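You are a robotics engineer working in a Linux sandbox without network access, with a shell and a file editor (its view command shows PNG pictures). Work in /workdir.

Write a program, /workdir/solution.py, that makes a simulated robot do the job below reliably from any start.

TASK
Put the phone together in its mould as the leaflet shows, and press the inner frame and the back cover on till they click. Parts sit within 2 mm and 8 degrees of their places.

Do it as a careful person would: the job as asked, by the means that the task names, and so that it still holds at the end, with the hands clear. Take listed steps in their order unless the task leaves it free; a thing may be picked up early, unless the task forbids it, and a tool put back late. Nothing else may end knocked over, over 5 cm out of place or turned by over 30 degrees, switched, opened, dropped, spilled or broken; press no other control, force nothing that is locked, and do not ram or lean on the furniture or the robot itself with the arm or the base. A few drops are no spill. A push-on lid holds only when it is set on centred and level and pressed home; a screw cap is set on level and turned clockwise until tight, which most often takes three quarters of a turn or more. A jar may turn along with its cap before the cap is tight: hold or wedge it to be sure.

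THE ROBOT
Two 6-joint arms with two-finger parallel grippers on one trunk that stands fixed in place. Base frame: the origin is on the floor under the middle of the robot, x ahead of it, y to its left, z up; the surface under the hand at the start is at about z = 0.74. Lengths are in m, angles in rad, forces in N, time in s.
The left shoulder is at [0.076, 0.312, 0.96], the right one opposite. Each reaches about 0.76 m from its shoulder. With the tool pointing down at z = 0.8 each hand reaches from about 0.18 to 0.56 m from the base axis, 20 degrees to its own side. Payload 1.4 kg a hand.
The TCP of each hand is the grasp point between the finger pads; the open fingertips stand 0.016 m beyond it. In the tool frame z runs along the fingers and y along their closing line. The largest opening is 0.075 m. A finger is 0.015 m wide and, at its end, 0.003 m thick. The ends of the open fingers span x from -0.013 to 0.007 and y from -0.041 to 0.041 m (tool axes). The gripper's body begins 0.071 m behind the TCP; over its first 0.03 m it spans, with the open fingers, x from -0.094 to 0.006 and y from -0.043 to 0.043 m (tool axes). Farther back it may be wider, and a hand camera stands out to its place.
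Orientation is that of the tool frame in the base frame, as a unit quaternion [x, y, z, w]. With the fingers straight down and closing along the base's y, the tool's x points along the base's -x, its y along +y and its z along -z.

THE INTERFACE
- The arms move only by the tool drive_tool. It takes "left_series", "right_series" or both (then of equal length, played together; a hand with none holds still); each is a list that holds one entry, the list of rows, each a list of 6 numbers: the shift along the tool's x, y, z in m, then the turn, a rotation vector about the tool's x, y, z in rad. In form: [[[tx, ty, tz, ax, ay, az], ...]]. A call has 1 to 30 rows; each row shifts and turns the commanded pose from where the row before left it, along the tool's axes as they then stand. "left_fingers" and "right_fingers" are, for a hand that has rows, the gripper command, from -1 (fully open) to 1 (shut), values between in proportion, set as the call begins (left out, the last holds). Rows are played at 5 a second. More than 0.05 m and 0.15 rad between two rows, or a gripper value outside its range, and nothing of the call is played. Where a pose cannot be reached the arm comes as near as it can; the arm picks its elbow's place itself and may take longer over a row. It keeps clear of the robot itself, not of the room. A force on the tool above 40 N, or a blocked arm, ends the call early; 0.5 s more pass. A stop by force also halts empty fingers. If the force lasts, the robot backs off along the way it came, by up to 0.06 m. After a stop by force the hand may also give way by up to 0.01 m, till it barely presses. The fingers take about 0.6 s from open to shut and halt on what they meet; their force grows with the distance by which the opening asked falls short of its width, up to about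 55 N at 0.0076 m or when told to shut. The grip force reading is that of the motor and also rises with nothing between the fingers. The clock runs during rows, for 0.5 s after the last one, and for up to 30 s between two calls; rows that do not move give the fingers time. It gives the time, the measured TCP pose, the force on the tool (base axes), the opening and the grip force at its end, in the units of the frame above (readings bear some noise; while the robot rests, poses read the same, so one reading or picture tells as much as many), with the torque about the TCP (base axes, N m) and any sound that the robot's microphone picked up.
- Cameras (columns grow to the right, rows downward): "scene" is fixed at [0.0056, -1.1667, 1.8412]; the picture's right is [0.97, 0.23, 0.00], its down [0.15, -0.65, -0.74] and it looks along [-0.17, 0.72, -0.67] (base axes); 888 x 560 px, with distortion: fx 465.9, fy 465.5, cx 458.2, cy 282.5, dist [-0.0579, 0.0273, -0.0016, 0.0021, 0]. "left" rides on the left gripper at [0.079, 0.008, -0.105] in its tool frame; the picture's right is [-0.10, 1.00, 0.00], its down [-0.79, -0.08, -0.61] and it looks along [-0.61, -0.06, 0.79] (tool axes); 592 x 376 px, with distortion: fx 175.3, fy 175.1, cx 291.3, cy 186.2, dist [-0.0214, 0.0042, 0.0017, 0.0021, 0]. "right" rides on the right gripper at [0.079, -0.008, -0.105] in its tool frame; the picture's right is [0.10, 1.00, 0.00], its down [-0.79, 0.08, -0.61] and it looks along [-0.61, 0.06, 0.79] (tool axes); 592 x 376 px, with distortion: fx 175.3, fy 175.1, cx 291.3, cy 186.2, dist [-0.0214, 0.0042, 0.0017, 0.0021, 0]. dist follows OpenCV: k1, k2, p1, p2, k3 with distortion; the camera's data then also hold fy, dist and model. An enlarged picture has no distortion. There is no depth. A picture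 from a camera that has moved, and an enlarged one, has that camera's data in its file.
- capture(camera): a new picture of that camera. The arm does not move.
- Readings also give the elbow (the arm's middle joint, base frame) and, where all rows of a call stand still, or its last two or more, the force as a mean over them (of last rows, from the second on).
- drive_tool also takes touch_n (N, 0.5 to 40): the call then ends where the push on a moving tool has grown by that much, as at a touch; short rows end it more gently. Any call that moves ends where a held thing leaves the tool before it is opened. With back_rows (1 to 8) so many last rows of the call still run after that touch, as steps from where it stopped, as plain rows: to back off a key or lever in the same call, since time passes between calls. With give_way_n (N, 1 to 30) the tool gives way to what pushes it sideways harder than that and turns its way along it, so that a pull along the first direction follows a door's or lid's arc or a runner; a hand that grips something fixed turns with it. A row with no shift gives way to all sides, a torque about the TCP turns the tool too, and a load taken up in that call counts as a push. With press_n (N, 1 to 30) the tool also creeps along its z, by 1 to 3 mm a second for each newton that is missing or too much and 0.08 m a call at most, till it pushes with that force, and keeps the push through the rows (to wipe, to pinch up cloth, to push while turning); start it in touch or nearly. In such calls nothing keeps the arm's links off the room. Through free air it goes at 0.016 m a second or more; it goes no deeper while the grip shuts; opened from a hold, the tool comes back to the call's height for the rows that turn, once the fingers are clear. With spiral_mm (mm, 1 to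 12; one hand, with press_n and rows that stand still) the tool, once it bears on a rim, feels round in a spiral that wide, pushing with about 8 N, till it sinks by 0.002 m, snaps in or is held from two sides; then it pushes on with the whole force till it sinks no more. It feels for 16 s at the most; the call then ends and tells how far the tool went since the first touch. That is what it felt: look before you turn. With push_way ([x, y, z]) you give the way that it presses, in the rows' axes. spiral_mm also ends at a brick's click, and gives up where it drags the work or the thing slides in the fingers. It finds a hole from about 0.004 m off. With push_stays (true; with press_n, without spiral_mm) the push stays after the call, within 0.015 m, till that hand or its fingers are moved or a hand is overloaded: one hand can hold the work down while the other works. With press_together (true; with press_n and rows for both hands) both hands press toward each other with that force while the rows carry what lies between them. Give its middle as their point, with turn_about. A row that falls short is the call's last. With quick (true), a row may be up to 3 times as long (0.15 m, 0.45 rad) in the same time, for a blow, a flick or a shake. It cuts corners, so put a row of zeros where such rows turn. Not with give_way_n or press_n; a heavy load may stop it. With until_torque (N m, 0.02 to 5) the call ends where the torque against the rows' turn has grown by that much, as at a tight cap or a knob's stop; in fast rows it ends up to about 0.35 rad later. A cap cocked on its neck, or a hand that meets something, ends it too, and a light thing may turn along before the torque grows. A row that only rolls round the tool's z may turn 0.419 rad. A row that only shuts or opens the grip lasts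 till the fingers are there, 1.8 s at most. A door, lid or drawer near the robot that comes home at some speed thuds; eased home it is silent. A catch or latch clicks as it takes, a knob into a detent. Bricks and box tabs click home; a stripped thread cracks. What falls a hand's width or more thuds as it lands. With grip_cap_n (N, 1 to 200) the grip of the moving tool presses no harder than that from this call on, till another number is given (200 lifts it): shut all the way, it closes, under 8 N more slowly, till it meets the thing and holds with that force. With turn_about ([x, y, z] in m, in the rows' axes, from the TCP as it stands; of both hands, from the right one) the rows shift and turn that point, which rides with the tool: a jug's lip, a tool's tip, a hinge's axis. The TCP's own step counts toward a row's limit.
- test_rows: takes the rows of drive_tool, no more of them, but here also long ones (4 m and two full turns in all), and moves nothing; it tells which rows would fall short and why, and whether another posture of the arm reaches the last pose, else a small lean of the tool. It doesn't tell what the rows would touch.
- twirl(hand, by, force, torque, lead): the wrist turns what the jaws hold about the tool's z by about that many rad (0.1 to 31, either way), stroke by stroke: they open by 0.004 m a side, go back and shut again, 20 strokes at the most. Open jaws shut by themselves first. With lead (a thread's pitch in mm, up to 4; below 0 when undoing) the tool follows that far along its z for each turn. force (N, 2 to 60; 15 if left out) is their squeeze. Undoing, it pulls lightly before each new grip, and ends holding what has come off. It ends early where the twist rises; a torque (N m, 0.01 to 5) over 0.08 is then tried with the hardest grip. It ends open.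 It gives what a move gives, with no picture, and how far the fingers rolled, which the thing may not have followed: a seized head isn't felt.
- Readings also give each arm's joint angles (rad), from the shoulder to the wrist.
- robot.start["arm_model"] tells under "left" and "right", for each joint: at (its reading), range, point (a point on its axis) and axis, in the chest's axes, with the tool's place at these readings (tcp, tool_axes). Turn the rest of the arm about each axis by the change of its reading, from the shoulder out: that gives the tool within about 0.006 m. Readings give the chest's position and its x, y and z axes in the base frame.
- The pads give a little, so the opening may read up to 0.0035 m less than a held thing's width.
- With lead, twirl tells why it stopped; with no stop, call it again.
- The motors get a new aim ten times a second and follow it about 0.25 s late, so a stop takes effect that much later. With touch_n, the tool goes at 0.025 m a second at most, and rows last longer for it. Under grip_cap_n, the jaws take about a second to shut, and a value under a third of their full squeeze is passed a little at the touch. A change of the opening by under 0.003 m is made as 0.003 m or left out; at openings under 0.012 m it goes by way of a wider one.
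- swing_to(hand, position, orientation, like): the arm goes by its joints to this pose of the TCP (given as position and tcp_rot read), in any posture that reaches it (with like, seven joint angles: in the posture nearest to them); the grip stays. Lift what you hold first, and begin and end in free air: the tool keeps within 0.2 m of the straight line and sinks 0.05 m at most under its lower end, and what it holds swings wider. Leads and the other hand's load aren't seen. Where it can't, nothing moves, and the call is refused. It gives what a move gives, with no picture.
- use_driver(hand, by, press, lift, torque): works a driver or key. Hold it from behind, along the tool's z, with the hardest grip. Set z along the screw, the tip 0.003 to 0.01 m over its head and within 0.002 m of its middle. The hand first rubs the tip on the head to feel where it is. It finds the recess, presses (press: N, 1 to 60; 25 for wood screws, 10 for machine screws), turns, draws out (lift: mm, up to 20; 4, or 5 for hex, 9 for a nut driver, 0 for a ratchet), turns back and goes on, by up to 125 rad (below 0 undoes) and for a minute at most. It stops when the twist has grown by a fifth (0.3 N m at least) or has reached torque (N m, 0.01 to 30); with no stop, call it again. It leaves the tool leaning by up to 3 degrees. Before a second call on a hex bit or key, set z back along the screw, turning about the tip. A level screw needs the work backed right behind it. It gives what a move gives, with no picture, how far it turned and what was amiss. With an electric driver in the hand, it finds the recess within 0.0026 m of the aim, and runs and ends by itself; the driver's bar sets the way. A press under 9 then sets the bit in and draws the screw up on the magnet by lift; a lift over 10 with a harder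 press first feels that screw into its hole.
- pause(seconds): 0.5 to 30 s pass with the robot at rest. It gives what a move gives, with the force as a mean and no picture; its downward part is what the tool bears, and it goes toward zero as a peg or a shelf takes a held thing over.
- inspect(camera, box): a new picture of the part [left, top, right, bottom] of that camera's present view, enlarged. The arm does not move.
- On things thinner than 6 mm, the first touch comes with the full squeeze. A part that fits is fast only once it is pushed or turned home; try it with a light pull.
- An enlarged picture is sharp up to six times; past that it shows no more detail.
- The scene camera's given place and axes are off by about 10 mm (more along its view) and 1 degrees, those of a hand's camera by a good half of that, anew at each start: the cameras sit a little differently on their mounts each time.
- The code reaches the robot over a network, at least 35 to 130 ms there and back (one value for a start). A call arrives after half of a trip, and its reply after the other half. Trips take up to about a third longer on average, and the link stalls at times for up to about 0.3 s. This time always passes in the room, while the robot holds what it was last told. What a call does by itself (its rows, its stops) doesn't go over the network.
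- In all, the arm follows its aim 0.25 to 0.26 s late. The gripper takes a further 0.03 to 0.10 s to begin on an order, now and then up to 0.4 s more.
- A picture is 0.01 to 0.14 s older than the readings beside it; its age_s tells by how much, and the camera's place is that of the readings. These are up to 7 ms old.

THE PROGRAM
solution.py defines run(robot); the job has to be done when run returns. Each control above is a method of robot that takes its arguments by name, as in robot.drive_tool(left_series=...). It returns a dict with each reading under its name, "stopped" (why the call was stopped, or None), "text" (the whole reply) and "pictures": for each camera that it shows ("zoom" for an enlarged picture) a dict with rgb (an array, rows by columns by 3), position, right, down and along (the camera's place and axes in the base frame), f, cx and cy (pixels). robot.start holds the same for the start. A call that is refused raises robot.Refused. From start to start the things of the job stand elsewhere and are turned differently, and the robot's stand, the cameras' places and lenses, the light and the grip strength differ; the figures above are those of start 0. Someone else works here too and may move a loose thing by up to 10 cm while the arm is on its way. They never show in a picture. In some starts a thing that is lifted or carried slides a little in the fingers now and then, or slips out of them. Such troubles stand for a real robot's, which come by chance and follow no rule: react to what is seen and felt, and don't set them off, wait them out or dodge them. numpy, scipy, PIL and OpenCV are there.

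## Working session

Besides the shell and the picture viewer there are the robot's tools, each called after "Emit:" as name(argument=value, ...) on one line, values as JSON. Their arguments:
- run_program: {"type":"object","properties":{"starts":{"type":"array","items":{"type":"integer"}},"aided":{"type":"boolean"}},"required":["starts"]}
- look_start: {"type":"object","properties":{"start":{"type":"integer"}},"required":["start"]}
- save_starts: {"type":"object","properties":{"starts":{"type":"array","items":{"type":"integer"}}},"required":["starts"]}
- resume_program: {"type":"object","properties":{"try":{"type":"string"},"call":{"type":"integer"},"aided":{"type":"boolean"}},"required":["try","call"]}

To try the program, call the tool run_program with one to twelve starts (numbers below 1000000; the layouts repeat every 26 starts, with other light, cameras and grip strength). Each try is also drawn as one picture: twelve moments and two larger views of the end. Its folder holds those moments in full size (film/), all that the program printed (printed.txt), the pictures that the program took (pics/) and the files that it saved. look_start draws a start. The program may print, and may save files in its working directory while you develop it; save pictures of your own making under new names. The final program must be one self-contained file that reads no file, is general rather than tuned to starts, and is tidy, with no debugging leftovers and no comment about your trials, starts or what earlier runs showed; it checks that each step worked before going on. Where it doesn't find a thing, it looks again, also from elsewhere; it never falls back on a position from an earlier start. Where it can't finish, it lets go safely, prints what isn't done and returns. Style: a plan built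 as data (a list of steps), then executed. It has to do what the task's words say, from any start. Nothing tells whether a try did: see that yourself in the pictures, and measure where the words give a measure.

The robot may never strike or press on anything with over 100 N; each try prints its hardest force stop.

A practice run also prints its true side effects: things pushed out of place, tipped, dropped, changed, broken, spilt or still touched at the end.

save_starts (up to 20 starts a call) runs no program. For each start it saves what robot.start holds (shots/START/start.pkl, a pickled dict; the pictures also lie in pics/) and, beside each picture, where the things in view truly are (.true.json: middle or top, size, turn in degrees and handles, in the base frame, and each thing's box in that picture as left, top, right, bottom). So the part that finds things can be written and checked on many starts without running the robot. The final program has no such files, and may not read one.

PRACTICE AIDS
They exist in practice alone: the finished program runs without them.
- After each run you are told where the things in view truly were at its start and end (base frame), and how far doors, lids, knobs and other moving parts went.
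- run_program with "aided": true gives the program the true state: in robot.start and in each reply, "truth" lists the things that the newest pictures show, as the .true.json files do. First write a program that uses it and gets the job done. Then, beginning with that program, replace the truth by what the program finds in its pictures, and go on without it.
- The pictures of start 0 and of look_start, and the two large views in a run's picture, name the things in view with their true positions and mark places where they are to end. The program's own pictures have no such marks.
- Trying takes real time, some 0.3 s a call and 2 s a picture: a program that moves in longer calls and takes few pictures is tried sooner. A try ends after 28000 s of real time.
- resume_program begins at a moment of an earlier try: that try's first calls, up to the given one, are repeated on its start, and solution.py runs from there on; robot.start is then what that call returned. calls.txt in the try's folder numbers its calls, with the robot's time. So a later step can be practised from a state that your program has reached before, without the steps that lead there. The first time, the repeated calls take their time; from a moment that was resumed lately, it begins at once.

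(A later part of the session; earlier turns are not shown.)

```bash
cd /workdir; wc -l src/*.py; ls runs | tail -20; cat src/00_head.py src/10_edges.py
```

```text
   73 src/00_head.py
  360 src/10_edges.py
  196 src/20_models.py
  142 src/30_kin.py
  200 src/40_arm.py
  345 src/50_bench.py
  324 src/60_job.py
  317 src/90_dev.py
 1957 total
024_start18
025_start18
025_start3
026_start18
026_start3
027_start5
028_start0
028_start17
028_start24
028_start4
028_start5
028_start8
029_start104
029_start107
029_start108
029_start113
029_start116
029_start119
029_start122
029_start124
"""Puts the phone together in its mould, in the order of the leaflet.

The arms' readings are too coarse for pockets with 0.3 mm of play, so every pose that matters is
measured by fitting edge models of the mould, the parts and the fingers to hand camera pictures.
Lengths are in mm and angles in rad. The work frame has x along the mat and z up; its origin is
over the mat's middle, level with the top of the mould's plate.
"""
import functools
import itertools
from dataclasses import dataclass, replace

import cv2
import numpy as np
from scipy.ndimage import gaussian_filter1d
from scipy.spatial import ConvexHull
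from scipy.spatial.transform import Rotation

DEG = np.pi / 180
DICE = np.random.default_rng(0)


# ---------------------------------------------------------------- poses as 4 x 4 matrices

def pose(shift=(0, 0, 0), turn=(0, 0, 0)):
    T = np.eye(4)
    T[:3, :3] = cv2.Rodrigues(np.array(turn, float))[0]
    T[:3, 3] = shift
    return T


def flat(x, y, z, yaw=0.0):
    return pose((x, y, z), (0, 0, yaw))


def from_axes(axes, origin):
    u, _, vt = np.linalg.svd(np.array(axes, float).T)
    T = np.eye(4)
    T[:3, :3], T[:3, 3] = u @ vt, origin
    return T


def inv(T):
    S = np.eye(4)
    S[:3, :3] = T[:3, :3].T
    S[:3, 3] = -T[:3, :3].T @ T[:3, 3]
    return S


def carry(T, points):
    return np.asarray(points, float) @ T[:3, :3].T + T[:3, 3]


def twist(T):
    """The shift and the rotation vector of a pose."""
    return np.r_[T[:3, 3], Rotation.from_matrix(T[:3, :3]).as_rotvec()]


def yaw_of(T):
    return np.arctan2(T[1, 0], T[0, 0])


def wrap(angle, period=2 * np.pi):
    return (angle + period / 2) % period - period / 2


def unit(v):
    return v / np.maximum(np.linalg.norm(v, axis=-1, keepdims=True), 1e-9)


def about(T, point, turn):
    """The pose T, turned by a rotation vector about a point."""
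    return pose(point) @ pose(turn=turn) @ pose(-np.asarray(point, float)) @ T


# ---------------------------------------------------------------- edge models

# How the colour changes on leaving a shape, as weights of red, green and blue.
# ANY takes any change, and STROKE is the middle of a thin white line.
DARK, BRIGHT, WARM, COOL, RED, GREEN, ANY, STROKE = range(8)
CUES = np.array([[1, 1, 1], [-1, -1, -1], [-1.8, 0, 1.5], [1.8, 0, -1.5], [-1.5, 1.5, 1], [1, -2, 1.5], [0, 0, 0],
                 [3, 2, 0]], np.float32) / 3


@dataclass
class Edges:
    """Samples along outlines. Each has three corners of its cross-section, of which the
    outermost as seen from the camera makes the edge."""
    corners: np.ndarray
    normals: np.ndarray
    tangents: np.ndarray
    cues: np.ndarray

    def __add__(self, other):
        return Edges(*(np.concatenate(pair) for pair in zip(vars(self).values(), vars(other).values())))

    def __getitem__(self, keep):
        return Edges(*(column[keep] for column in vars(self).values()))

    @property
    def radius(self):
        return np.linalg.norm(self.corners[:, 0, :2], axis=1).max()

    def thinned(self, count):
        return self[np.unique(np.linspace(0, len(self.cues) - 1, count).astype(int))]

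    def moved(self, T):
        return Edges(carry(T, self.corners), self.normals @ T[:3, :3].T, self.tangents @ T[:3, :3].T, self.cues)

    def seen_from(self, eye):
        outward = np.einsum("nkc,nc->nk", unit(self.corners - eye), self.normals)
        return self.corners[np.arange(len(outward)), outward.argmax(1)]


def edges(points, normals, section, cue):
    """section: (outward offset, height) of the corners of the outline's cross-section."""
    section = np.array((list(section) * 3)[:3], float)
    normals = np.c_[normals, np.zeros(len(normals))]
    corners = np.c_[points, np.zeros(len(points))][:, None] + normals[:, None] * section[None, :, :1]
    corners[..., 2] = section[:, 1]
    return Edges(corners, normals, np.cross(normals, (0, 0, 1)), np.full(len(points), cue))


def line(a, b, normal, section, cue, step=1.5):
    count = max(2, int(np.hypot(b[0] - a[0], b[1] - a[1]) / step) + 1)
    return edges(np.linspace(a, b, count), np.tile(normal, (count, 1)), section, cue)


def rect(x, y, w, h, section, cue, trim=0.8, step=1.5, sides="NSEW", hole=False):
    found = []
    for side in sides:
        n = np.array({"N": (0, 1), "S": (0, -1), "E": (1, 0), "W": (-1, 0)}[side], float)
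        middle = np.array([x, y]) + n * (w / 2, h / 2)
        half = np.abs(n[::-1]) * (w / 2 - trim, h / 2 - trim)
        found.append(line(middle - half, middle + half, -n if hole else n, section, cue, step))
    return join(found)


def patch(x0, x1, y0, y1, section, cue, trim=0.8, step=1.2, sides="NSEW"):
    return rect((x0 + x1) / 2, (y0 + y1) / 2, x1 - x0, y1 - y0, section, cue, trim, step, sides)


def disc(x, y, diameter, section, cue, count=20):
    a = np.arange(count) * 2 * np.pi / count
    normals = np.c_[np.cos(a), np.sin(a)]
    return edges((x, y) + normals * diameter / 2, normals, section, cue)


def ridge(a, b, normal, count):
    """A dark edge in space from a to b, without its very ends."""
    points = np.linspace(a, b, count + 2)[1:-1]
    tangent = unit(np.subtract(b, a))
    normal = unit(normal - tangent * (tangent @ normal))
    return Edges(np.stack([points] * 3, 1), np.tile(normal, (count, 1)), np.tile(tangent, (count, 1)),
                 np.full(count, DARK))


def join(items):
    items = list(items)
    return sum(items[1:], items[0])


def area(x0, x1, y0, y1, z, count=4):
    return np.array([(x, y, z) for x in np.linspace(x0, x1, count) for y in np.linspace(y0, y1, count)])


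def ring(w, h, z, count=5):
    points = area(-w / 2, w / 2, -h / 2, h / 2, z, count)
    return points[np.isclose(np.abs(points[:, :2]), (w / 2, h / 2)).any(1)]


def block(x, y, w, h, z0, z1):
    """A box as half-spaces: rows (n, d) with n . p + d <= 0 inside."""
    return np.array([[1, 0, 0, -x - w / 2], [-1, 0, 0, x - w / 2], [0, 1, 0, -y - h / 2],
                     [0, -1, 0, y - h / 2], [0, 0, 1, -z1], [0, 0, -1, z0]], float)


def hull(points):
    return np.unique(ConvexHull(points).equations.round(6), axis=0)


def placed(solids, T):
    back = inv(T)
    return [solid @ back for solid in solids]


def lift_over(points, blocks, beside, above):
    """How far the points have to rise to clear upright blocks by these margins."""
    blocks = np.array(blocks)
    outside = blocks[..., :3] @ points.T + blocks[..., 3:]
    return np.where(outside[:, :4].max(1) < beside, above - outside[:, 4], 0).max()


def hidden(points, eye, solids, margin=0.3):
    """Which points have one of the convex solids between them and the eye."""
    rays = eye - points
    blocked = np.zeros(len(points), bool)
    for solid in solids:
        height = points @ solid[:, :3].T + solid[:, 3] - margin
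        rate = rays @ solid[:, :3].T
        t = -height / np.where(np.abs(rate) < 1e-9, 1e-9, rate)
        enter = np.where(rate < 0, t, 0).max(1).clip(0)
        leave = np.where(rate >= 0, t, 1).min(1)
        blocked |= enter < leave
    return blocked


# ---------------------------------------------------------------- fitting models to pictures

def likeness(rgb, colour):
    """From 0 to 1, how well pixels go with a colour, allowing for shade and colour cast."""
    total, due = rgb.sum(-1) + 40, sum(colour) + 40
    tint = ((rgb + 13) / total[..., None] - (np.array(colour) + 13) / due) / 0.13
    return np.exp(-0.5 * ((tint ** 2).sum(-1) + (np.log(total / due) / 0.7) ** 2)).astype(np.float32)


class Picture:
    """A picture without distortion; points are given in the camera's frame."""

    def __init__(self, data):
        self.f, self.centre = data["f"], np.array([data["cx"], data["cy"]])
        self.rgb = np.asarray(data["rgb"], np.float32)
        self.size = np.array(self.rgb.shape[1::-1])

    def project(self, points):
        return self.centre + self.f * points[..., :2] / np.maximum(points[..., 2:], 1e-3)

    def shows(self, points, border=0.0):
        uv = self.project(points)
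        return (points[..., 2] > 20) & (uv >= border).all(-1) & (uv <= self.size - 1 - border).all(-1)

    def sample(self, uv, blur=0.0):
        rgb = cv2.GaussianBlur(self.rgb, (0, 0), blur) if blur else self.rgb
        flat_uv = uv.reshape(len(uv), -1, 2).astype(np.float32)
        colours = cv2.remap(rgb, flat_uv, None, cv2.INTER_LINEAR, borderMode=cv2.BORDER_REPLICATE)
        return colours.reshape(uv.shape[:-1] + (3,))


class Probe:
    """The colour steps across a model's edges in one picture, within reach (mm) of where they are due."""
    STEP = 0.5

    def __init__(self, picture, points, model, T, reach):
        seen = carry(T, points)
        uv = picture.project(seen)
        along = unit(picture.project(carry(T, points + 0.1 * model.tangents)) - uv)
        across = along[:, ::-1] * (1, -1)
        outward = picture.project(carry(T, points + 0.1 * model.normals)) - uv
        across *= np.sign((outward * across).sum(1, keepdims=True))
        self.scale, self.endwise = picture.f / seen[:, 2], np.abs(model.normals[:, 0]) > 0.7
        towards = (np.c_[across, -(across * seen[:, :2]).sum(1) / seen[:, 2]] * self.scale[:, None]) @ T[:3, :3]
        # How far (px) each sample moves across its edge with a shift or turn of the model in its own frame.
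        self.slopes = np.c_[towards, np.cross(points, towards)]
        self.reach = np.maximum(reach * self.scale, 1.5)
        count = int(np.ceil((min(self.reach.max(), 120) + 3) / self.STEP))
        self.offsets = np.arange(-count, count + 1) * self.STEP
        spots = uv[:, None] + self.offsets[:, None] * across[:, None]
        colours = sum(picture.sample(spots + k * along[:, None]) for k in (-2, -1, 0, 1, 2)) / 5
        change = gaussian_filter1d(colours, 1.3, axis=1, order=1, mode="nearest") / self.STEP
        self.rise = np.where(model.cues[:, None] == ANY, np.sqrt((change ** 2).mean(2)),
                             np.einsum("nkc,nc->nk", change, CUES[model.cues]))
        strokes = model.cues == STROKE
        self.rise[strokes] = -gaussian_filter1d(self.rise[strokes], 1.3, axis=1, order=1, mode="nearest") / self.STEP
        self.contrast = self.rise / (gaussian_filter1d(colours.mean(2), 4, axis=1, mode="nearest") + 15)
        self.contrast[((spots < 1) | (spots > picture.size - 2)).any(2)] = 0

    def matches(self):
        """For each sample the offset (px) of the best step, and whether there is a clear one."""
        rows = np.arange(len(self.scale))
        peak = np.zeros_like(self.rise, bool)
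        peak[:, 1:-1] = (self.rise[:, 1:-1] > self.rise[:, :-2]) & (self.rise[:, 1:-1] >= self.rise[:, 2:])
        away = np.abs(self.offsets) / self.reach[:, None]
        worth = np.where(peak & (away <= 1), np.minimum(self.contrast, 0.25) * (1 - 0.5 * away), 0)
        best = worth.argmax(1).clip(1, len(self.offsets) - 2)
        before, at, after = (self.rise[rows, best + k] for k in (-1, 0, 1))
        fine = np.clip((before - after) / np.minimum(2 * (before - 2 * at + after), -1e-6), -0.5, 0.5)
        return self.offsets[best] + fine * self.STEP, (worth[rows, best] > 0.02) & (at > 1.5)

    def support(self, moves):
        """For each of a cloud of small moves of the model (rows of twists), how well its samples then lie on steps."""
        shifts = moves @ self.slopes.T / self.STEP
        width = 2 * int(np.median(shifts.std(0)) / 5 + 1) + 1
        worth = np.minimum(self.contrast / 0.08, 1).clip(0).astype(np.float32)
        worth = cv2.blur(cv2.dilate(worth, np.ones((1, width), np.uint8)), (width, 1))
        worth -= worth.mean(1, keepdims=True)
        columns = np.rint(shifts + len(self.offsets) // 2).astype(int).clip(0, len(self.offsets) - 1)
        return worth[np.arange(len(self.scale)), columns].sum(1)


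@dataclass
class Fit:
    """A pose, the share and the count of edge samples that bear it out, and its covariance."""
    T: np.ndarray
    share: float = 0.0
    count: int = 0
    doubt: np.ndarray = None


def covariance(doubt):
    return np.diag(np.square(doubt)) if np.ndim(doubt) == 1 else doubt


def narrowing(reach, least=0.45):
    """The reaches for a fit that begins with this one."""
    return [*np.geomspace(max(reach, 0.8), least, int(np.log(max(reach, 0.8) / least) / 0.45) + 2), least]


@dataclass
class Sight:
    """Pictures from one place. T takes the frame in which models are posed to the camera's frame;
    solids, in the camera's frame, may hide them."""
    pictures: list
    T: np.ndarray
    solids: list

    @property
    def eye(self):
        return inv(self.T)[:3, 3]

    def probes(self, model, T, reach):
        T = self.T @ T
        points = model.seen_from(inv(T)[:3, 3])
        free = ~hidden(carry(T, points), np.zeros(3), self.solids)
        made = []
        for picture in sorted(self.pictures, key=lambda p: -p.f):
            inside = free & picture.shows(carry(T, points), 4)
            if inside.any():
                made.append(Probe(picture, points[inside], model[inside], T, reach))
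                free &= ~inside
        return made

    def search(self, model, T, doubt):
        """Tries poses within the doubt of T at random, and closes in on one in which many of the model's edges are met."""
        doubt, move = 1.5 * covariance(doubt), np.zeros(6)
        spread = np.sqrt(np.diag(doubt))
        found = self.probes(model.thinned(250), T, 3 * (spread[:3].max() + spread[3:].max() * model.radius))
        for count in (4000, 2000, 1200, 800, 800) if found else ():
            moves = DICE.multivariate_normal(move, doubt, count, check_valid="ignore")
            best = moves[np.argsort(sum(p.support(moves) for p in found))[-30:]]
            move, doubt = best[-8:].mean(0), 1.3 * np.cov(best.T)
        return T @ pose(move[:3], move[3:])

    def seek(self, model, T, doubt, reach, grain=0.1, shift=0.0):
        """The best of a few fits that begin with a search, which goes farther than the doubt by a shift in the model's plane."""
        wider = covariance(doubt) + covariance([shift, shift, 0, 0, 0, 0])
        return max((self.fit(model, self.search(model, T, wider), doubt, narrowing(reach), T, grain) for _ in range(5)),
                   key=lambda found: found.count)

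    def fit(self, model, T, doubt, reaches=(1.2, 0.7, 0.4), prior=None, grain=0.1):
        """Refines the pose T of a model. doubt: how far it may lie from the prior pose (T if none is given),
        along and about the model's axes. grain (mm): how little a single sample is to be trusted."""
        prior, doubt = T if prior is None else prior, covariance(doubt)
        stiffness = np.linalg.inv(doubt)
        for reach in reaches:
            found = self.probes(model, T, reach)
            if not found:
                return Fit(prior, doubt=doubt)
            offsets, clear = (np.concatenate(x) for x in zip(*(p.matches() for p in found)))
            slopes = np.concatenate([p.slopes for p in found])
            scale = np.concatenate([p.scale for p in found])
            noise = np.hypot(0.3, grain * scale)
            strayed, move = twist(inv(prior) @ T), np.zeros(6)
            for width in (reach, reach / 2, reach / 3, reach / 4, reach / 4):
                miss = (offsets - slopes @ move) / np.maximum(width * scale, 0.5)
                weights = clear / (1 + miss ** 2) ** 2 / noise ** 2 / 4
                normal = slopes.T @ (slopes * weights[:, None]) + stiffness
                move = np.linalg.solve(normal, slopes.T @ (weights * offsets) - stiffness @ strayed)
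            T = T @ pose(move[:3], move[3:])
        met = clear & (np.abs(offsets - slopes @ move) < np.maximum(0.2 * scale, 0.7))
        # A model that lies off along one of its axes still meets all its edges that run that way.
        endwise = np.concatenate([p.endwise for p in found])
        poorer = min((met[kind].sum() + 5) / (kind.sum() + 5) for kind in (endwise, ~endwise))
        return Fit(T, min(met.mean(), 1.25 * poorer), int(met.sum()), np.linalg.inv(normal))

    def top_view(self, middle, half, z, scale):
        """A square of the plane at height z as seen from above, and where in it something is seen."""
        steps = np.arange(-half, half + 1) / scale
        x, y = np.meshgrid(middle[0] + steps, middle[1] + steps)
        points = carry(self.T, np.dstack([x, y, np.full_like(x, z)]))
        view, seen = np.zeros(x.shape + (3,), np.float32), np.zeros(x.shape, bool)
        for picture in sorted(self.pictures, key=lambda p: p.f):
            inside = picture.shows(points, 1)
            if inside.any():
                blur = max(0.4 * picture.f / np.median(points[inside, 2]) / scale, 0.3)
                view[inside] = picture.sample(picture.project(points), blur)[inside]
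                seen |= inside
        coarse = points[::4, ::4]
        blocked = hidden(coarse.reshape(-1, 3), np.zeros(3), self.solids, 1.5).reshape(coarse.shape[:2])
        seen &= ~np.kron(blocked, np.ones((4, 4), bool))[:len(x), :len(x)]
        return view, cv2.erode(seen.astype(np.uint8), np.ones((5, 5), np.uint8))

    def locate(self, model, paint, middle, reach, z, yaws, scale):
        """The few level poses at height z, within reach of middle, in which a model's edges and its paint (pairs of
        a colour and points) are best met, the best first. scale (px/mm) sets how nearly they have to be met."""
        model, eye = model.thinned(70), self.eye
        level = z + model.corners[..., 2].mean()
        inner, margin = int(reach * scale), int((model.radius + 8) * scale) + 1
        view, seen = self.top_view(middle, inner + margin, level, scale)
        size = 2 * inner + 1
        light = cv2.GaussianBlur(view.mean(2), (0, 0), 2.5) + 15
        slope = [cv2.Sobel(view, -1, *d) * (seen / light / 8)[..., None] for d in ((1, 0), (0, 1))]
        painted = [likeness(view, colour) * seen / len(points) / len(paint) for colour, points in paint]

        @functools.lru_cache(None)
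        def steps(cue, way):
            c, s = np.cos(way * np.pi / 12), np.sin(way * np.pi / 12)
            across, along = c * slope[0] + s * slope[1], c * slope[1] - s * slope[0]
            if cue == ANY:
                step = np.sqrt((across ** 2).mean(2)) - np.sqrt((along ** 2).mean(2))
            else:
                step = across @ CUES[cue] - np.abs(along @ CUES[cue])
            met = cv2.dilate((step / (step.clip(0) + 0.04)).clip(0).astype(np.float32), np.ones((2, 2), np.uint8))
            return (met - 0.5 * cv2.blur(met, (13, 13))) / len(model.cues)

        def window(layer, point):
            ray = point - eye
            spot = (eye + ray * (level - eye[2]) / ray[2])[:2] - middle
            u, v = np.rint(spot * scale + margin + 0.25).astype(int).clip(0, 2 * margin)
            return layer[v:v + size, u:u + size]

        scores = []
        for yaw in yaws:
            T = flat(*middle, z, yaw)
            posed = model.moved(T)
            ways = np.rint(np.arctan2(posed.normals[:, 1], posed.normals[:, 0]) * 12 / np.pi).astype(int) % 24
            scores.append(sum(window(steps(*kind), p) for p, *kind in zip(posed.seen_from(eye), posed.cues, ways))
                          + sum(window(layer, p) for layer, (_, ps) in zip(painted, paint) for p in carry(T, ps)))
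        best, turns, found = np.max(scores, 0).astype(np.float32) / 2, np.argmax(scores, 0), []
        for _ in range(3):
            _, top, _, (u, v) = cv2.minMaxLoc(best)
            found.append(Fit(flat(*(middle + (np.array([u, v]) - inner) / scale), z, yaws[turns[v, u]]), top))
            cv2.circle(best, (u, v), int(model.radius * scale / 2) + 2, 0, -1)
        return found
```

```bash
cd /workdir; cat src/20_models.py
```

```text
# ---------------------------------------------------------------- the phone

TABLE, MAT, PEDESTAL, FLOOR, RIB_TOP, RIM_TOP, GUIDE_TOP = -13.0, -10.0, -3.2, 2.0, 3.8, 4.5, 10.0
PLAY = 0.3
BLUE, METAL, BLACK = (15, 75, 170), (150, 158, 172), (36, 38, 44)
CORNERS = list(itertools.product((-1, 1), repeat=2))


@dataclass(eq=False)
class Part:
    """A part's frame has its origin in the middle of its underside."""
    name: str
    size: tuple
    place: tuple
    paint: list
    marks: Edges           # the edges that show against any ground
    outline: Edges = None  # those that its pocket hides
    symmetry: int = 1      # how many of its turns look alike; 0 for all
    ribs: str = ""         # the sides on which its pocket's rib stands free
    holds: list = None     # what it can be taken by, the best first: x, y, length, width, the fingertips' height, top
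    bulk: tuple = None     # where it has its full height: x, y, length, width
    top: tuple = None      # a point on which it can be pushed
    proud: float = 0.0     # how far it stands above its place till it is pressed on
    hover: float = 2.2     # how far above its place it is let go, if the fingers have room

    def __post_init__(self):
        self.holds = self.holds or [(0, 0, *self.size[:2], 0.7, self.size[2])]
        self.top = self.top or (0, 0, self.size[2])
        self.edges = self.marks + self.outline if self.outline else self.marks
        self.seat, self.solid = flat(*self.place), block(*(self.bulk or (0, 0, *self.size[:2])), 0, self.size[2])

    def box(self, margin=0.0):
        w, h = np.array(self.size[:2]) / 2 + margin
        return np.r_[area(-w, w, -h, h, 0, 2), area(-w, w, -h, h, self.size[2], 2)]


def logic_board():
    shields = [patch(-2.9, 13, *span, [(0, 3.5)], ANY) for span in ((4.6, 16.4), (-17.4, 1.4))]
    plugs = [patch(-13.5, -11.75, *span, [(0, 2.55)], WARM, 0.5, sides="NSE") for span in ((7.5, 14.65), (-4.55, 2.65))]
    return Part("logic board", (30, 39, 3.5), (45, -11, FLOOR),
                [((45, 95, 65), area(-13, -5, -18, 18, 1)), (METAL, area(-1, 11, -15, 14, 3))],
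                join(shields + plugs), rect(0, 0, 30, 39, [(0, 0.5), (0, 1.3)], GREEN, 2),
                ribs="NE", holds=[(0, 0, 30, 39, 0.2, 1.3)], bulk=(5, -0.5, 16, 34), top=(3, -4, 3.5))


def charging_board():
    marks = (patch(-11.9, -0.75, 5.05, 10.95, [(0, 1.4), (0, 3.9)], DARK, step=0.7, sides="NSE")
             + patch(-12, -5.2, -11.9, -4.35, [(0, 1.4), (0, 3.9)], ANY, 1.5, 0.7, "NSE"))
    return Part("charging board", (24, 28, 4), (-59, 16.5, FLOOR),
                [((190, 140, 50), area(1, 10, -12, 12, 1)), (BLACK, area(-10, -2, 6.5, 9.5, 4, 2))],
                marks, rect(0, 0, 24, 28, [(0, 0.5), (0, 1.2)], WARM, 2, 1),
                ribs="S", holds=[(0, 0, 24, 28, 0.2, 1.3)], bulk=(-6.5, -0.6, 11, 23), top=(3, 0, 1.3))


def camera(name, width, height, can, lens, x, y, ribs):
    marks = (disc(0, 0, lens, [(0, can + 0.2), (0, height)], DARK, 32)
             + rect(0, 0, width - 0.2, width - 0.2, [(0, can)], ANY, step=width / 14))
    return Part(name, (width, width, height), (x, y, FLOOR),
                [(BLACK, ring(0.58 * lens, 0.58 * lens, height, 3)), (METAL, ring(0.78 * width, 0.78 * width, can, 2))],
                marks, symmetry=4, ribs=ribs, holds=[(0, 0, width, width, can / 5 - 0.1, can)])


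def sounder(name, size, plate, x, y):
    return Part(name, (*size, 4), (x, y, FLOOR),
                [(BLACK, ring(*np.add(size, plate) / 2, 4)), (METAL, ring(*np.multiply(plate, 0.6), 4, 3))],
                rect(0, 0, *plate, [(0, 4)], BRIGHT, 1.3, sum(plate) / 35),
                rect(0, 0, *size, [(0, 0.4), (0, 3.6)], DARK, 1.2, sum(size) / 30), symmetry=2, ribs="N")


def motor():
    return Part("motor", (10, 10, 4), (-59, -4.7, FLOOR), [((145, 35, 35), area(-2, 2, -2, 2, 4))],
                disc(0, 0, 7.6, [(0, 4)], RED, 32) + disc(0, 0, 10.05, [(0, 3.55)], ANY, 32), symmetry=0, ribs="EW")


def battery():
    marks = patch(-5.37, 25, -22.5, -13.44, [(0, 3.95)], BRIGHT) + rect(33, 9, 4, 36, [(0, 4)], WARM, 0, 1, "W")
    outline = (rect(-2, 0, 66, 55.6, [(0, 0.3), (0, 3.7)], DARK, 2, 2, "NSW")
               + rect(33, 0, 4, 56, [(0, 0), (0, 4)], WARM, 2, 2, "E"))
    return Part("battery", (70, 56, 4), (-8, 0, FLOOR),
                [(BLACK, area(-31, 27, -9, 24, 4)), ((190, 165, 50), area(33, 33, 0, 25, 4))], marks, outline)


def inner_frame():
    contacts = [rect(x, y, 3.25, 2.3, [(0, 4)], WARM, 0.5, 1) for x in (-68, -50, 67.5) for y in (-5.8, -25.8)]
    outline = (rect(0, 0, 150, 68, [(0, 0.5), (0, 3.3)], DARK, 9, 3)
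               + rect(-8.27, 0, 71.8, 64.9, [(0, 3), (0, 3.8)], DARK, 7, 3, "EW", True))
    return Part("inner frame", (150, 68, 4), (0, 0, 4.0),
                [((42, 48, 90), np.r_[area(-71, -48, 0, 28, 4), area(31, 70, 5, 9, 4)]),
                 ((105, 112, 150), area(38, 55, -21, -2, 4))],
                join(contacts) + patch(34.6, 58.7, -24.8, 1.2, [(0, 4)], BRIGHT), outline,
                holds=[(0, 0, 150, 68, 0.5, 4), (51.3, 0, 47.4, 20, 0.5, 4)], top=(35, 5, 4), proud=1.6, hover=4.2)


def back_cover():
    marks = (patch(34.67, 72.4, 9.68, 30.4, [(0, 1.5), (0, 3.4)], ANY, 4.5)
             + disc(45, 21, 9, [(0, 3.6)], BRIGHT) + disc(63.5, 21, 12.15, [(0, 3.6)], BRIGHT)
             + rect(0, 0, 150, 68, [(0, 0), (0, 1.5)], WARM, 9, 2.5))
    return Part("back cover", (150, 68, 1.5), (0, 0, 7.5),
                [((200, 105, 60), area(-68, 68, -28, 4, 1.5, 5)), (BLACK, area(53, 55, 12, 29, 3.4, 3))], marks,
                holds=[(0, 0, 150, 68, -1.2, 1.5), (53.5, 20, 37.7, 20.7, 2.1, 3.4)], proud=1.4)


INNER_PARTS = [
    logic_board(), charging_board(),
    camera("large camera", 15, 5.4, 3.85, 11.95, 63.5, 21, "SW"),
    camera("small camera", 11, 5.05, 3.6, 8.3, 45, 21, "NSEW"),
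    sounder("earpiece", (8.5, 15), (5.35, 10.55), 67.5, -21),
    camera("selfie camera", 8, 4.1, 2.9, 5.45, 67.5, -3.5, "NS"),
    motor(), sounder("loudspeaker", (24, 19), (15.05, 13.5), -59, -21.5), battery(),
]
FRAME, COVER = inner_frame(), back_cover()
PARTS = INNER_PARTS + [FRAME, COVER]
GUIDES = [solid for a, b in CORNERS for solid in (block(69 * a, 37.3 * b, 24.6, 6, 0, GUIDE_TOP),
                                                  block(78.3 * a, 28.8 * b, 6, 23, 0, GUIDE_TOP))]
WALLS = ([block(0, 0, 184, 102, MAT, 0), block(0, 0, 150, 68, 0, RIB_TOP)]
         + [block(0, 33 * side, 150, 2, 0, RIM_TOP) for side in (-1, 1)]
         + [block(74 * side, 0, 2, 68, 0, RIM_TOP) for side in (-1, 1)])
GROUND = [block(0, 0, 480, 270, TABLE, MAT), block(0, 0, 4000, 4000, TABLE - 20, TABLE)]


def guide_edges():
    wall, found = [(0, 0), (0, GUIDE_TOP)], []
    for a, b in CORNERS:
        found += [line((58 * a, 40.3 * b), (79 * a, 40.3 * b), (0, b), wall, DARK, 2),
                  line((81.3 * a, 18.5 * b), (81.3 * a, 38 * b), (a, 0), wall, DARK, 2),
                  line((56.7 * a, 37.3 * b), (56.7 * a, 39.5 * b), (-a, 0), wall, DARK, 1),
                  line((78.3 * a, 17.4 * b), (80.5 * a, 17.4 * b), (0, -b), wall, DARK, 1)]
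    return join(found)


def chassis_edges():
    found = [rect(-8, 16 * side, 60, 9, [(0, FLOOR + 0.05)], BRIGHT, step=2) for side in (-1, 1)]
    found.append(rect(0, 0, 150, 68, [(0, 0), (0, RIM_TOP - 0.8), (-0.7, RIM_TOP - 0.1)], DARK, trim=20, step=2.5))
    for part in INNER_PARTS:
        box = (*part.place[:2], part.size[0] + 2 * PLAY, part.size[1] + 2 * PLAY)
        step = 1.2 + part.size[0] / 40
        found.append(rect(*box, [(0, FLOOR), (0, FLOOR + 1.3), (-0.6, RIB_TOP)], DARK, 1.2, step, hole=True))
        if part.ribs:
            found.append(rect(*box, [(1, FLOOR), (1, RIB_TOP)], DARK, 0.5, step, part.ribs))
    return join(found)


PLATE = rect(0, 0, 184, 102, [(-0.87, -0.2), (-0.1, -0.97)], WARM, trim=8, step=2.5)
MOULD, CHASSIS = PLATE + guide_edges(), chassis_edges()
PLATE_PAINT = [(METAL, ring(172, 92, 0)), (BLUE, ring(205, 122, MAT))]
MAT_EDGE = rect(0, 0, 479.8, 269.7, [(0, -11.9), (0, -10.7)], COOL, trim=10, step=3)
RULER = edges(np.c_[np.linspace(-220, 220, 89), np.full(89, -126)], np.tile((1, 0), (89, 1)), [(0, MAT - 0.1)], STROKE)
MAT_PAINT = [(BLUE, ring(440, 230, MAT, 7)), (BLUE, ring(360, 160, MAT))]


# ---------------------------------------------------------------- the hand, in the tool's frame

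TIP, FRONT, WIDEST = 16.0, 5.05, 75.0
DOWN = pose(turn=(0, np.pi, 0))
# Cross-sections of a finger: z, the x of its back, its thickness.
FINGER = np.array([(TIP, -6.52, 2.69), (-11.7, -29.7, 7.53), (-30, -45, 14.95), (-71, -80, 32)])


def finger_corners(opening, side, section):
    z, back, thickness = FINGER[section]
    pad = opening / 2 + 0.13
    return np.array([(x, side * y, z) for x in (FRONT, back) for y in (pad, pad + thickness)])


def finger_edges(opening):
    found = []
    for side in (-1, 1):
        tip, knee, root = (finger_corners(opening, side, k) for k in range(3))
        outward = np.array([0.0, side, 0])
        found += [ridge(tip[1], knee[1], outward, 20), ridge(knee[1], root[1], outward, 20),
                  ridge(tip[0], tip[1], np.array([0.5, 0, 1]), 6),
                  ridge(tip[0], tip[2], -outward, 10), ridge(tip[2], knee[2], -outward, 20)]
    return join(found)


def finger_points(closed, opened):
    """Points of the space that the fingers' ends sweep between two openings."""
    points = []
    for z in TIP - np.array([0, 1.5, 3, 5, 8, 12, 20]):
        back, thickness = (np.interp(-z, -FINGER[:, 0], FINGER[:, k]) for k in (1, 2))
        points.append(area(back, FRONT, closed / 2, opened / 2 + thickness, z, 5))
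    return np.concatenate(points + [p * (1, -1, 1) for p in points])


def hand_solids(opening):
    fingers = [hull(np.r_[finger_corners(opening, side, k), finger_corners(opening, side, k + 1)])
               for side in (-1, 1) for k in range(3)]
    return fingers + [block(-44, 0, 100, 90, -200, -71)]


def camera_mount(side):
    s = 1 if side == "right" else -1
    return from_axes([[0.0967 * s, 0.9953, 0], [-0.7871, 0.0768 * s, -0.6121], [-0.6092, 0.0588 * s, 0.7908]],
                     (79, -7.4 * s, -104.75))
```

```bash
cd /workdir; cat src/30_kin.py src/40_arm.py
```

```text
# ---------------------------------------------------------------- kinematics

class Chain:
    """The six joints of an arm, as its readings describe them."""
    JOINTS = [0, 1, 3, 4, 5, 6]

    def __init__(self, start, side):
        model = start["arm_model"][side]
        chest = pose(1000 * np.array(start["chest position"]))
        self.zero = np.array(model["at"])[self.JOINTS]
        self.low, self.high = np.array(model["range"])[self.JOINTS].T
        self.points = carry(chest, 1000 * np.array(model["point"])[self.JOINTS])
        self.axes = unit(np.array(model["axis"])[self.JOINTS])
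        self.tool = chest @ from_axes(model["tool_axes"], 1000 * np.array(model["tcp"]))

    def links(self, q):
        T, frames = np.eye(4), []
        for point, axis, angle in zip(self.points, self.axes, q - self.zero):
            step = pose(turn=axis * angle)
            step[:3, 3] = point - step[:3, :3] @ point
            T = T @ step
            frames.append(T)
        return np.array(frames)

    def forward(self, q):
        return self.links(q)[-1] @ self.tool

    def with_slopes(self, q):
        """The tool's pose, and its shift and turn (base axes) for each joint."""
        frames = self.links(q)
        T = frames[-1] @ self.tool
        axes = np.einsum("nij,nj->ni", frames[:, :3, :3], self.axes)
        points = np.einsum("nij,nj->ni", frames[:, :3, :3], self.points) + frames[:, :3, 3]
        return T, np.r_[np.cross(axes, T[:3, 3] - points).T, axes.T]

    def guess(self, T):
        """A posture with the elbow up from which to solve for T."""
        out = T[:2, 3] - self.points[0, :2]
        bearing, way = np.arctan2(out[1], out[0]), np.sign(self.axes[0, 2])
        return np.array([bearing * way, 0.9, 1.2, 1.0, np.pi / 2, wrap(bearing - yaw_of(T) - np.pi) * way])

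    def solve(self, goal, q=None):
        """Joint angles for a tool pose, or None if it is out of reach."""
        q = self.guess(goal) if q is None else np.array(q, float)
        weights = np.array([1, 1, 1, 200, 200, 200])
        for _ in range(25):
            T, slopes = self.with_slopes(q)
            turn = cv2.Rodrigues(goal[:3, :3] @ T[:3, :3].T)[0].ravel()
            miss = np.r_[goal[:3, 3] - T[:3, 3], turn] * weights
            if np.abs(miss).max() < 0.005:
                return q
            slopes = slopes * weights[:, None]
            step = np.linalg.solve(slopes.T @ slopes + np.eye(6), slopes.T @ miss)
            q = q + step / max(1, np.abs(step).max() / 0.4)
        return None

    def room(self, q):
        """How far (rad) a posture is from the joints' ends and from a stretched elbow."""
        return -1.0 if q is None else min((q - self.low).min(), (self.high - q).min(), q[2] - 0.3)


class Errors:
    """The way in which an arm's true pose in the work frame differs from its readings: the joints' offsets,
    their sag under the arm's weight, the camera's skew about the fingertips, and the work frame's place."""
    OFFSET, SAG, SKEW, WORK = slice(0, 6), slice(6, 12), slice(12, 14), slice(14, 18)
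    DOUBT = np.r_[[1.2 * DEG] * 5, 4 * DEG, [0.8 * DEG] * 6, [0.5 * DEG] * 2, 20, 20, 3, 5 * DEG]

    def __init__(self, chain, work):
        self.chain, self.work, self.last = chain, work, None
        self.x = np.zeros(len(self.DOUBT))

    def frame(self, x=None):
        return self.work @ flat(*(self.x if x is None else x)[self.WORK])

    def offsets(self, q, x):
        return x[self.OFFSET] + x[self.SAG] * self.chain.with_slopes(q)[1][2] / 400

    def skew(self, x):
        return about(np.eye(4), (0, 0, TIP), (*x[self.SKEW], 0))

    def tool(self, q, x=None):
        x = self.x if x is None else x
        return inv(self.frame(x)) @ self.chain.forward(q + self.offsets(q, x)) @ self.skew(x)

    def posture(self, T):
        """The joint readings at which the tool truly has the pose T, or None."""
        true = self.chain.solve(self.frame() @ T @ inv(self.skew(self.x)))
        if true is None:
            return None
        return true - self.offsets(true - self.offsets(true, self.x), self.x)

    def drift(self, q):
        """How far the errors may have changed on the way since the last sighting."""
        way = np.zeros(6) if self.last is None else np.abs(q - self.last)
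        self.last = q
        return np.r_[0.04 * DEG + 0.25 * DEG * np.sqrt(way + 0.3 * way.max()), np.zeros(len(self.x) - 6)]


class Belief:
    """One Kalman filter for the errors of the arms and the poses of the things on the bench."""

    def __init__(self):
        self.P, self.slots, self.poses = np.zeros((0, 0)), {}, {}

    def reset(self, member, doubt):
        if member not in self.slots:
            self.slots[member] = slice(len(self.P), len(self.P) + len(doubt))
            self.P = np.pad(self.P, (0, len(doubt)))
        self.P[self.slots[member]] = self.P[:, self.slots[member]] = 0
        self.blur(member, doubt)

    def blur(self, member, doubt):
        self.P[self.slots[member], self.slots[member]] += covariance(doubt)

    def put(self, thing, T, doubt):
        self.poses[thing] = T
        self.reset(thing, doubt)

    def expect(self, arm, thing):
        """The covariance of a thing's pose as seen from an arm's tool."""
        def seen(x):
            return inv(arm.errors.tool(arm.q, x)) @ self.poses[thing]
        x = arm.errors.x
        back, self.H = inv(seen(x)), np.zeros((6, len(self.P)))
        self.H[:, self.slots[arm]] = np.array([twist(back @ seen(x + e)) for e in 1e-5 * np.eye(len(x))]).T / 1e-5
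        self.H[:, self.slots[thing]] = np.eye(6)
        return self.H @ self.P @ self.H.T

    def learn(self, arm, thing, seen, doubt):
        """Takes in the thing's pose as seen from the tool, and the doubt to which the expected one has shrunk."""
        before = self.H @ self.P @ self.H.T
        gain = self.P @ self.H.T @ np.linalg.inv(before)
        for _ in range(3):
            change = gain @ twist(inv(self.poses[thing]) @ arm.tool @ seen)
            for member, slot in self.slots.items():
                if member in self.poses:
                    self.poses[member] = self.poses[member] @ pose(*change[slot].reshape(2, 3))
                else:
                    member.errors.x = member.errors.x + change[slot]
        self.P = self.P - gain @ (before - doubt) @ gain.T
        self.P = (self.P + self.P.T) / 2

# ---------------------------------------------------------------- one arm with its camera

class Trouble(Exception):
    """A step has not gone as it should; the text tells how."""


class Arm:
    """Moves by joint angles. A joint sticks till its aim leads it by its slack, and comes to rest a little by chance."""
    STIFFNESS = np.array([80, 80, 80, 10, 10, 10]) * 1000.0    # N mm / rad
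    SLACK = np.array([0.33, 1.0, 0.44, 0.56, 0.56, 0.38]) * DEG
    ROW = np.array([1000, 1000, 1000, 1, 1, 1])
    SQUEEZE = (6, 25)

    def __init__(self, robot, side, work):
        self.robot, self.side = robot, side
        self.chain = Chain(robot.start, side)
        self.errors = Errors(self.chain, work)
        self.mount, self.lens = camera_mount(side), robot.start["pictures"][side]
        self.clicks, self.sighted = 0, False
        self.read(robot.start)
        self.take_aim()

    # -- readings

    def read(self, reply):
        """Takes the joint angles that agree best with the rounded readings of the angles and the pose."""
        angles = np.array(reply[self.side + "_joint angles"])[Chain.JOINTS]
        T, slopes = self.chain.with_slopes(angles)
        turn = Rotation.from_quat(reply[self.side + "_tcp_rot"]) * Rotation.from_matrix(T[:3, :3].T)
        miss = np.r_[1000 * np.array(reply[self.side + "_position"]) - T[:3, 3], turn.as_rotvec(), np.zeros(6)]
        noise = np.repeat([0.1, 0.0007, 0.0006], [3, 3, 6])
        self.q = angles + np.linalg.lstsq(np.r_[slopes, np.eye(6)] / noise[:, None], miss / noise, rcond=None)[0]
        self.opening = 1000 * reply[self.side + "_grip_width"]
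        self.clicks += any(word in str(reply.get("heard")) for word in ("snap", "click"))

    @property
    def tool(self):
        return self.errors.tool(self.q)

    @property
    def tip(self):
        return carry(self.tool, (0, 0, TIP))

    def room(self, T):
        return self.chain.room(self.errors.posture(T))

    def strain(self, T):
        """How awkward a pose is: the straighter the elbow, the less sure is the hand."""
        q = self.errors.posture(T)
        room = self.chain.room(q)
        return np.inf if room < 0.03 else 3 / (q[2] - 0.2) + 10 * max(0.15 - room, 0)

    def within_reach(self, T):
        """The pose T, leaning outward about the fingertips as far as it takes to be in reach."""
        tip = carry(T, (0, 0, TIP))
        out = tip - carry(inv(self.errors.frame()), self.chain.points[0])
        axis = unit(np.cross(out, (0, 0, 1)))
        leaning = (about(T, tip, axis * tilt) for tilt in np.arange(0, 40, 1.5) * DEG)
        return next((S for S in leaning if self.room(S) > 0), T)

    # -- moving

    def take_aim(self):
        """Sets the commanded pose afresh, to where the arm is; rows only add to it."""
        self.command = T = self.chain.forward(self.q)
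        self.bias, self.bias_doubt = np.zeros(6), 2.0
        self.read(self.robot.swing_to(hand=self.side, position=(T[:3, 3] / 1000).tolist(),
                                      orientation=Rotation.from_matrix(T[:3, :3]).as_quat().tolist(),
                                      like=np.insert(self.q, 2, 0).tolist()))

    def play(self, rows, **options):
        for first in range(0, len(rows), 30):
            reply = self.robot.drive_tool(**{self.side + "_series": [rows[first:first + 30]]}, **options)
            self.read(reply)
            if reply["stopped"]:
                self.take_aim()
                raise Trouble(f"the {self.side} arm was stopped: {reply['stopped']}")

    def drive(self, aims):
        """Plays aims for the joints. The rows are rounded as the robot rounds them, so that they add up exactly."""
        rows = []
        for aim in aims:
            target = self.chain.forward(aim)
            whole = twist(inv(self.command) @ target)
            for left in range(int(max(np.linalg.norm(whole[:3]) / 45, np.linalg.norm(whole[3:]) / 0.14)) + 1, 0, -1):
                row = (twist(inv(self.command) @ target) / left / self.ROW).round(4)
                self.command = self.command @ pose(*(row * self.ROW).reshape(2, 3))
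                rows.append(row.tolist())
        self.play(rows)

    def follow(self, postures, free=True):
        """Leads the joints through postures and leaves their aims in the middle of their slack.
        A move that ends in free air also tells what bias the aims need."""
        here, lead, aims = self.q, np.zeros(6), []
        for q in postures:
            last, lead = lead, np.where(np.abs(q - here) > 1e-5, np.sign(q - here) * self.SLACK, lead)
            aims += [here + lead] * bool((last != lead).any() and np.abs(q - here).max() < 2 * DEG) + [q + lead]
            here = q
        self.bias_doubt += 0.02 + 2 * np.abs(here - self.q).max()
        self.drive(np.array(aims + [here + lead, here]) + self.bias)
        if free and np.abs(here - self.q).max() > 3 * DEG:
            self.take_aim()
        elif free:
            self.bias_doubt /= 1 + self.bias_doubt
            self.bias = np.clip(self.bias + self.bias_doubt * (here - self.q), -1.5 * DEG, 1.5 * DEG)

    def posture(self, T):
        q = self.errors.posture(T)
        if self.chain.room(q) < -0.1:
            raise Trouble(f"the {self.side} arm cannot reach {T[:3, 3].round()}")
        return q

    def path(self, start, goal, step, arch=0.0):
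        """Postures from one to another, with the tool's height changing evenly, but for an arch over the way."""
        ends = [self.chain.forward(q) for q in (start, goal)]
        change = twist(inv(ends[0]) @ ends[1])
        count = int(max(np.linalg.norm(change[:3]) / step, np.abs(goal - start).max() / 0.11)) + 1
        postures, arch = [], min(arch * np.linalg.norm(change[:3]), 20)
        for share in np.arange(1, count) / count:
            q = start + share * (goal - start)
            T = self.chain.forward(q)
            T[2, 3] = ends[0][2, 3] + share * (ends[1][2, 3] - ends[0][2, 3]) + arch * np.sqrt(np.sin(np.pi * share))
            level = self.chain.solve(T, q)
            postures.append(q if level is None else level)
        return postures + [goal]

    def go(self, *poses, step=25.0, arch=0.0, free=True):
        """Moves the tool through poses in the work frame."""
        postures = [self.q]
        for T in poses:
            postures += self.path(postures[-1], self.posture(T), step, arch)
        last = postures[-1] - postures[-2]
        ease = [postures[-1] - share * last for share in (0.4, 0.12)] if step > 8 else []
        self.follow(postures[1:-1] + ease + postures[-1:], free)

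    def hop(self, T):
        """Comes down on a pose from 8 mm above it, with every joint sliding, always the same way."""
        goal, way = self.posture(T), np.array([0, 0, -0.7, 0, 0.6, 0.5]) * DEG
        slopes = self.chain.with_slopes(goal)[1][:3]
        way[[0, 1, 3]] = np.linalg.solve(slopes[:, [0, 1, 3]], (0, 0, 8) - slopes @ way)
        self.follow([(self.q + goal + way) / 2] + [goal + share * way for share in (1, 1, 0.75, 0.5, 0.25, 0)])

    def push(self, point, forces):
        """From a touch, bears on a point with one force (work frame) after the other till it clicks, and eases off."""
        start, clicks, frame = self.q, self.clicks, self.errors.frame()
        T, slopes = self.chain.with_slopes(start + self.errors.offsets(start, self.errors.x))
        lever, last = carry(frame, point) - T[:3, 3], start
        for force in np.array(forces) @ frame[:3, :3].T:
            aim = start + slopes.T @ np.r_[force, np.cross(lever, force)] / self.STIFFNESS
            self.drive(np.r_[np.linspace(last, aim, 5)[1:], [aim, aim]] + self.bias)
            last = aim
            if self.clicks > clicks:
                break
        self.drive(np.linspace(last, start, 6)[1:] + self.bias)

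    def fingers(self, opening):
        if abs(opening - self.opening) > 0.5:
            self.play([[0] * 6], **{self.side + "_fingers": 1 - 2 * opening / WIDEST}, grip_cap_n=200)

    def grip(self):
        """Shuts the fingers gently, then firmly."""
        for force in self.SQUEEZE:
            self.play([[0] * 6], **{self.side + "_fingers": 1}, grip_cap_n=force)

    # -- looking

    def picture(self, points, margin=4):
        """An enlarged picture of points in the camera's frame, as far as they are in view."""
        height, width = self.lens["rgb"].shape[:2]
        size = np.array([width, height])
        uv = (self.lens["cx"], self.lens["cy"]) + self.lens["f"] * points[:, :2] / points[:, 2:].clip(1)
        low, high = (uv.min(0) - margin).clip(0, size), (uv.max(0) + margin).clip(0, size)
        half = size / 2 * np.clip(((high - low) / size).max(), 1 / 6, 1)
        middle = ((low + high) / 2).clip(half, size - half)
        box = np.rint(np.r_[middle - half, middle + half]).astype(int).tolist()
        return Picture(self.robot.inspect(camera=self.side, box=box)["pictures"]["zoom"])

    def in_view(self, points):
        """Which points in the camera's frame the picture shows."""
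        height, width = self.lens["rgb"].shape[:2]
        return (np.abs(points[:, :2]) * self.lens["f"] < points[:, 2:] * (width / 2, height / 2)).all(1)

    @property
    def solids(self):
        return placed(hand_solids(self.opening), inv(self.mount))

    def calibrate(self):
        """Finds how the camera sits from where it sees the fingers."""
        found = Fit(inv(camera_mount(self.side)), doubt=covariance([5, 5, 5, 0.008, 0.008, 0.008]))
        for opening in (WIDEST, 36):
            self.fingers(opening)
            model, prior = finger_edges(self.opening), found
            sight = Sight([self.picture(carry(prior.T, model.corners[:, 0]), 20 if opening > 50 else 4)], np.eye(4), [])
            found = sight.seek(model, prior.T, prior.doubt, 1.5)
            if found.share < 0.6:
                return False
        self.mount = inv(found.T)
        return True
```

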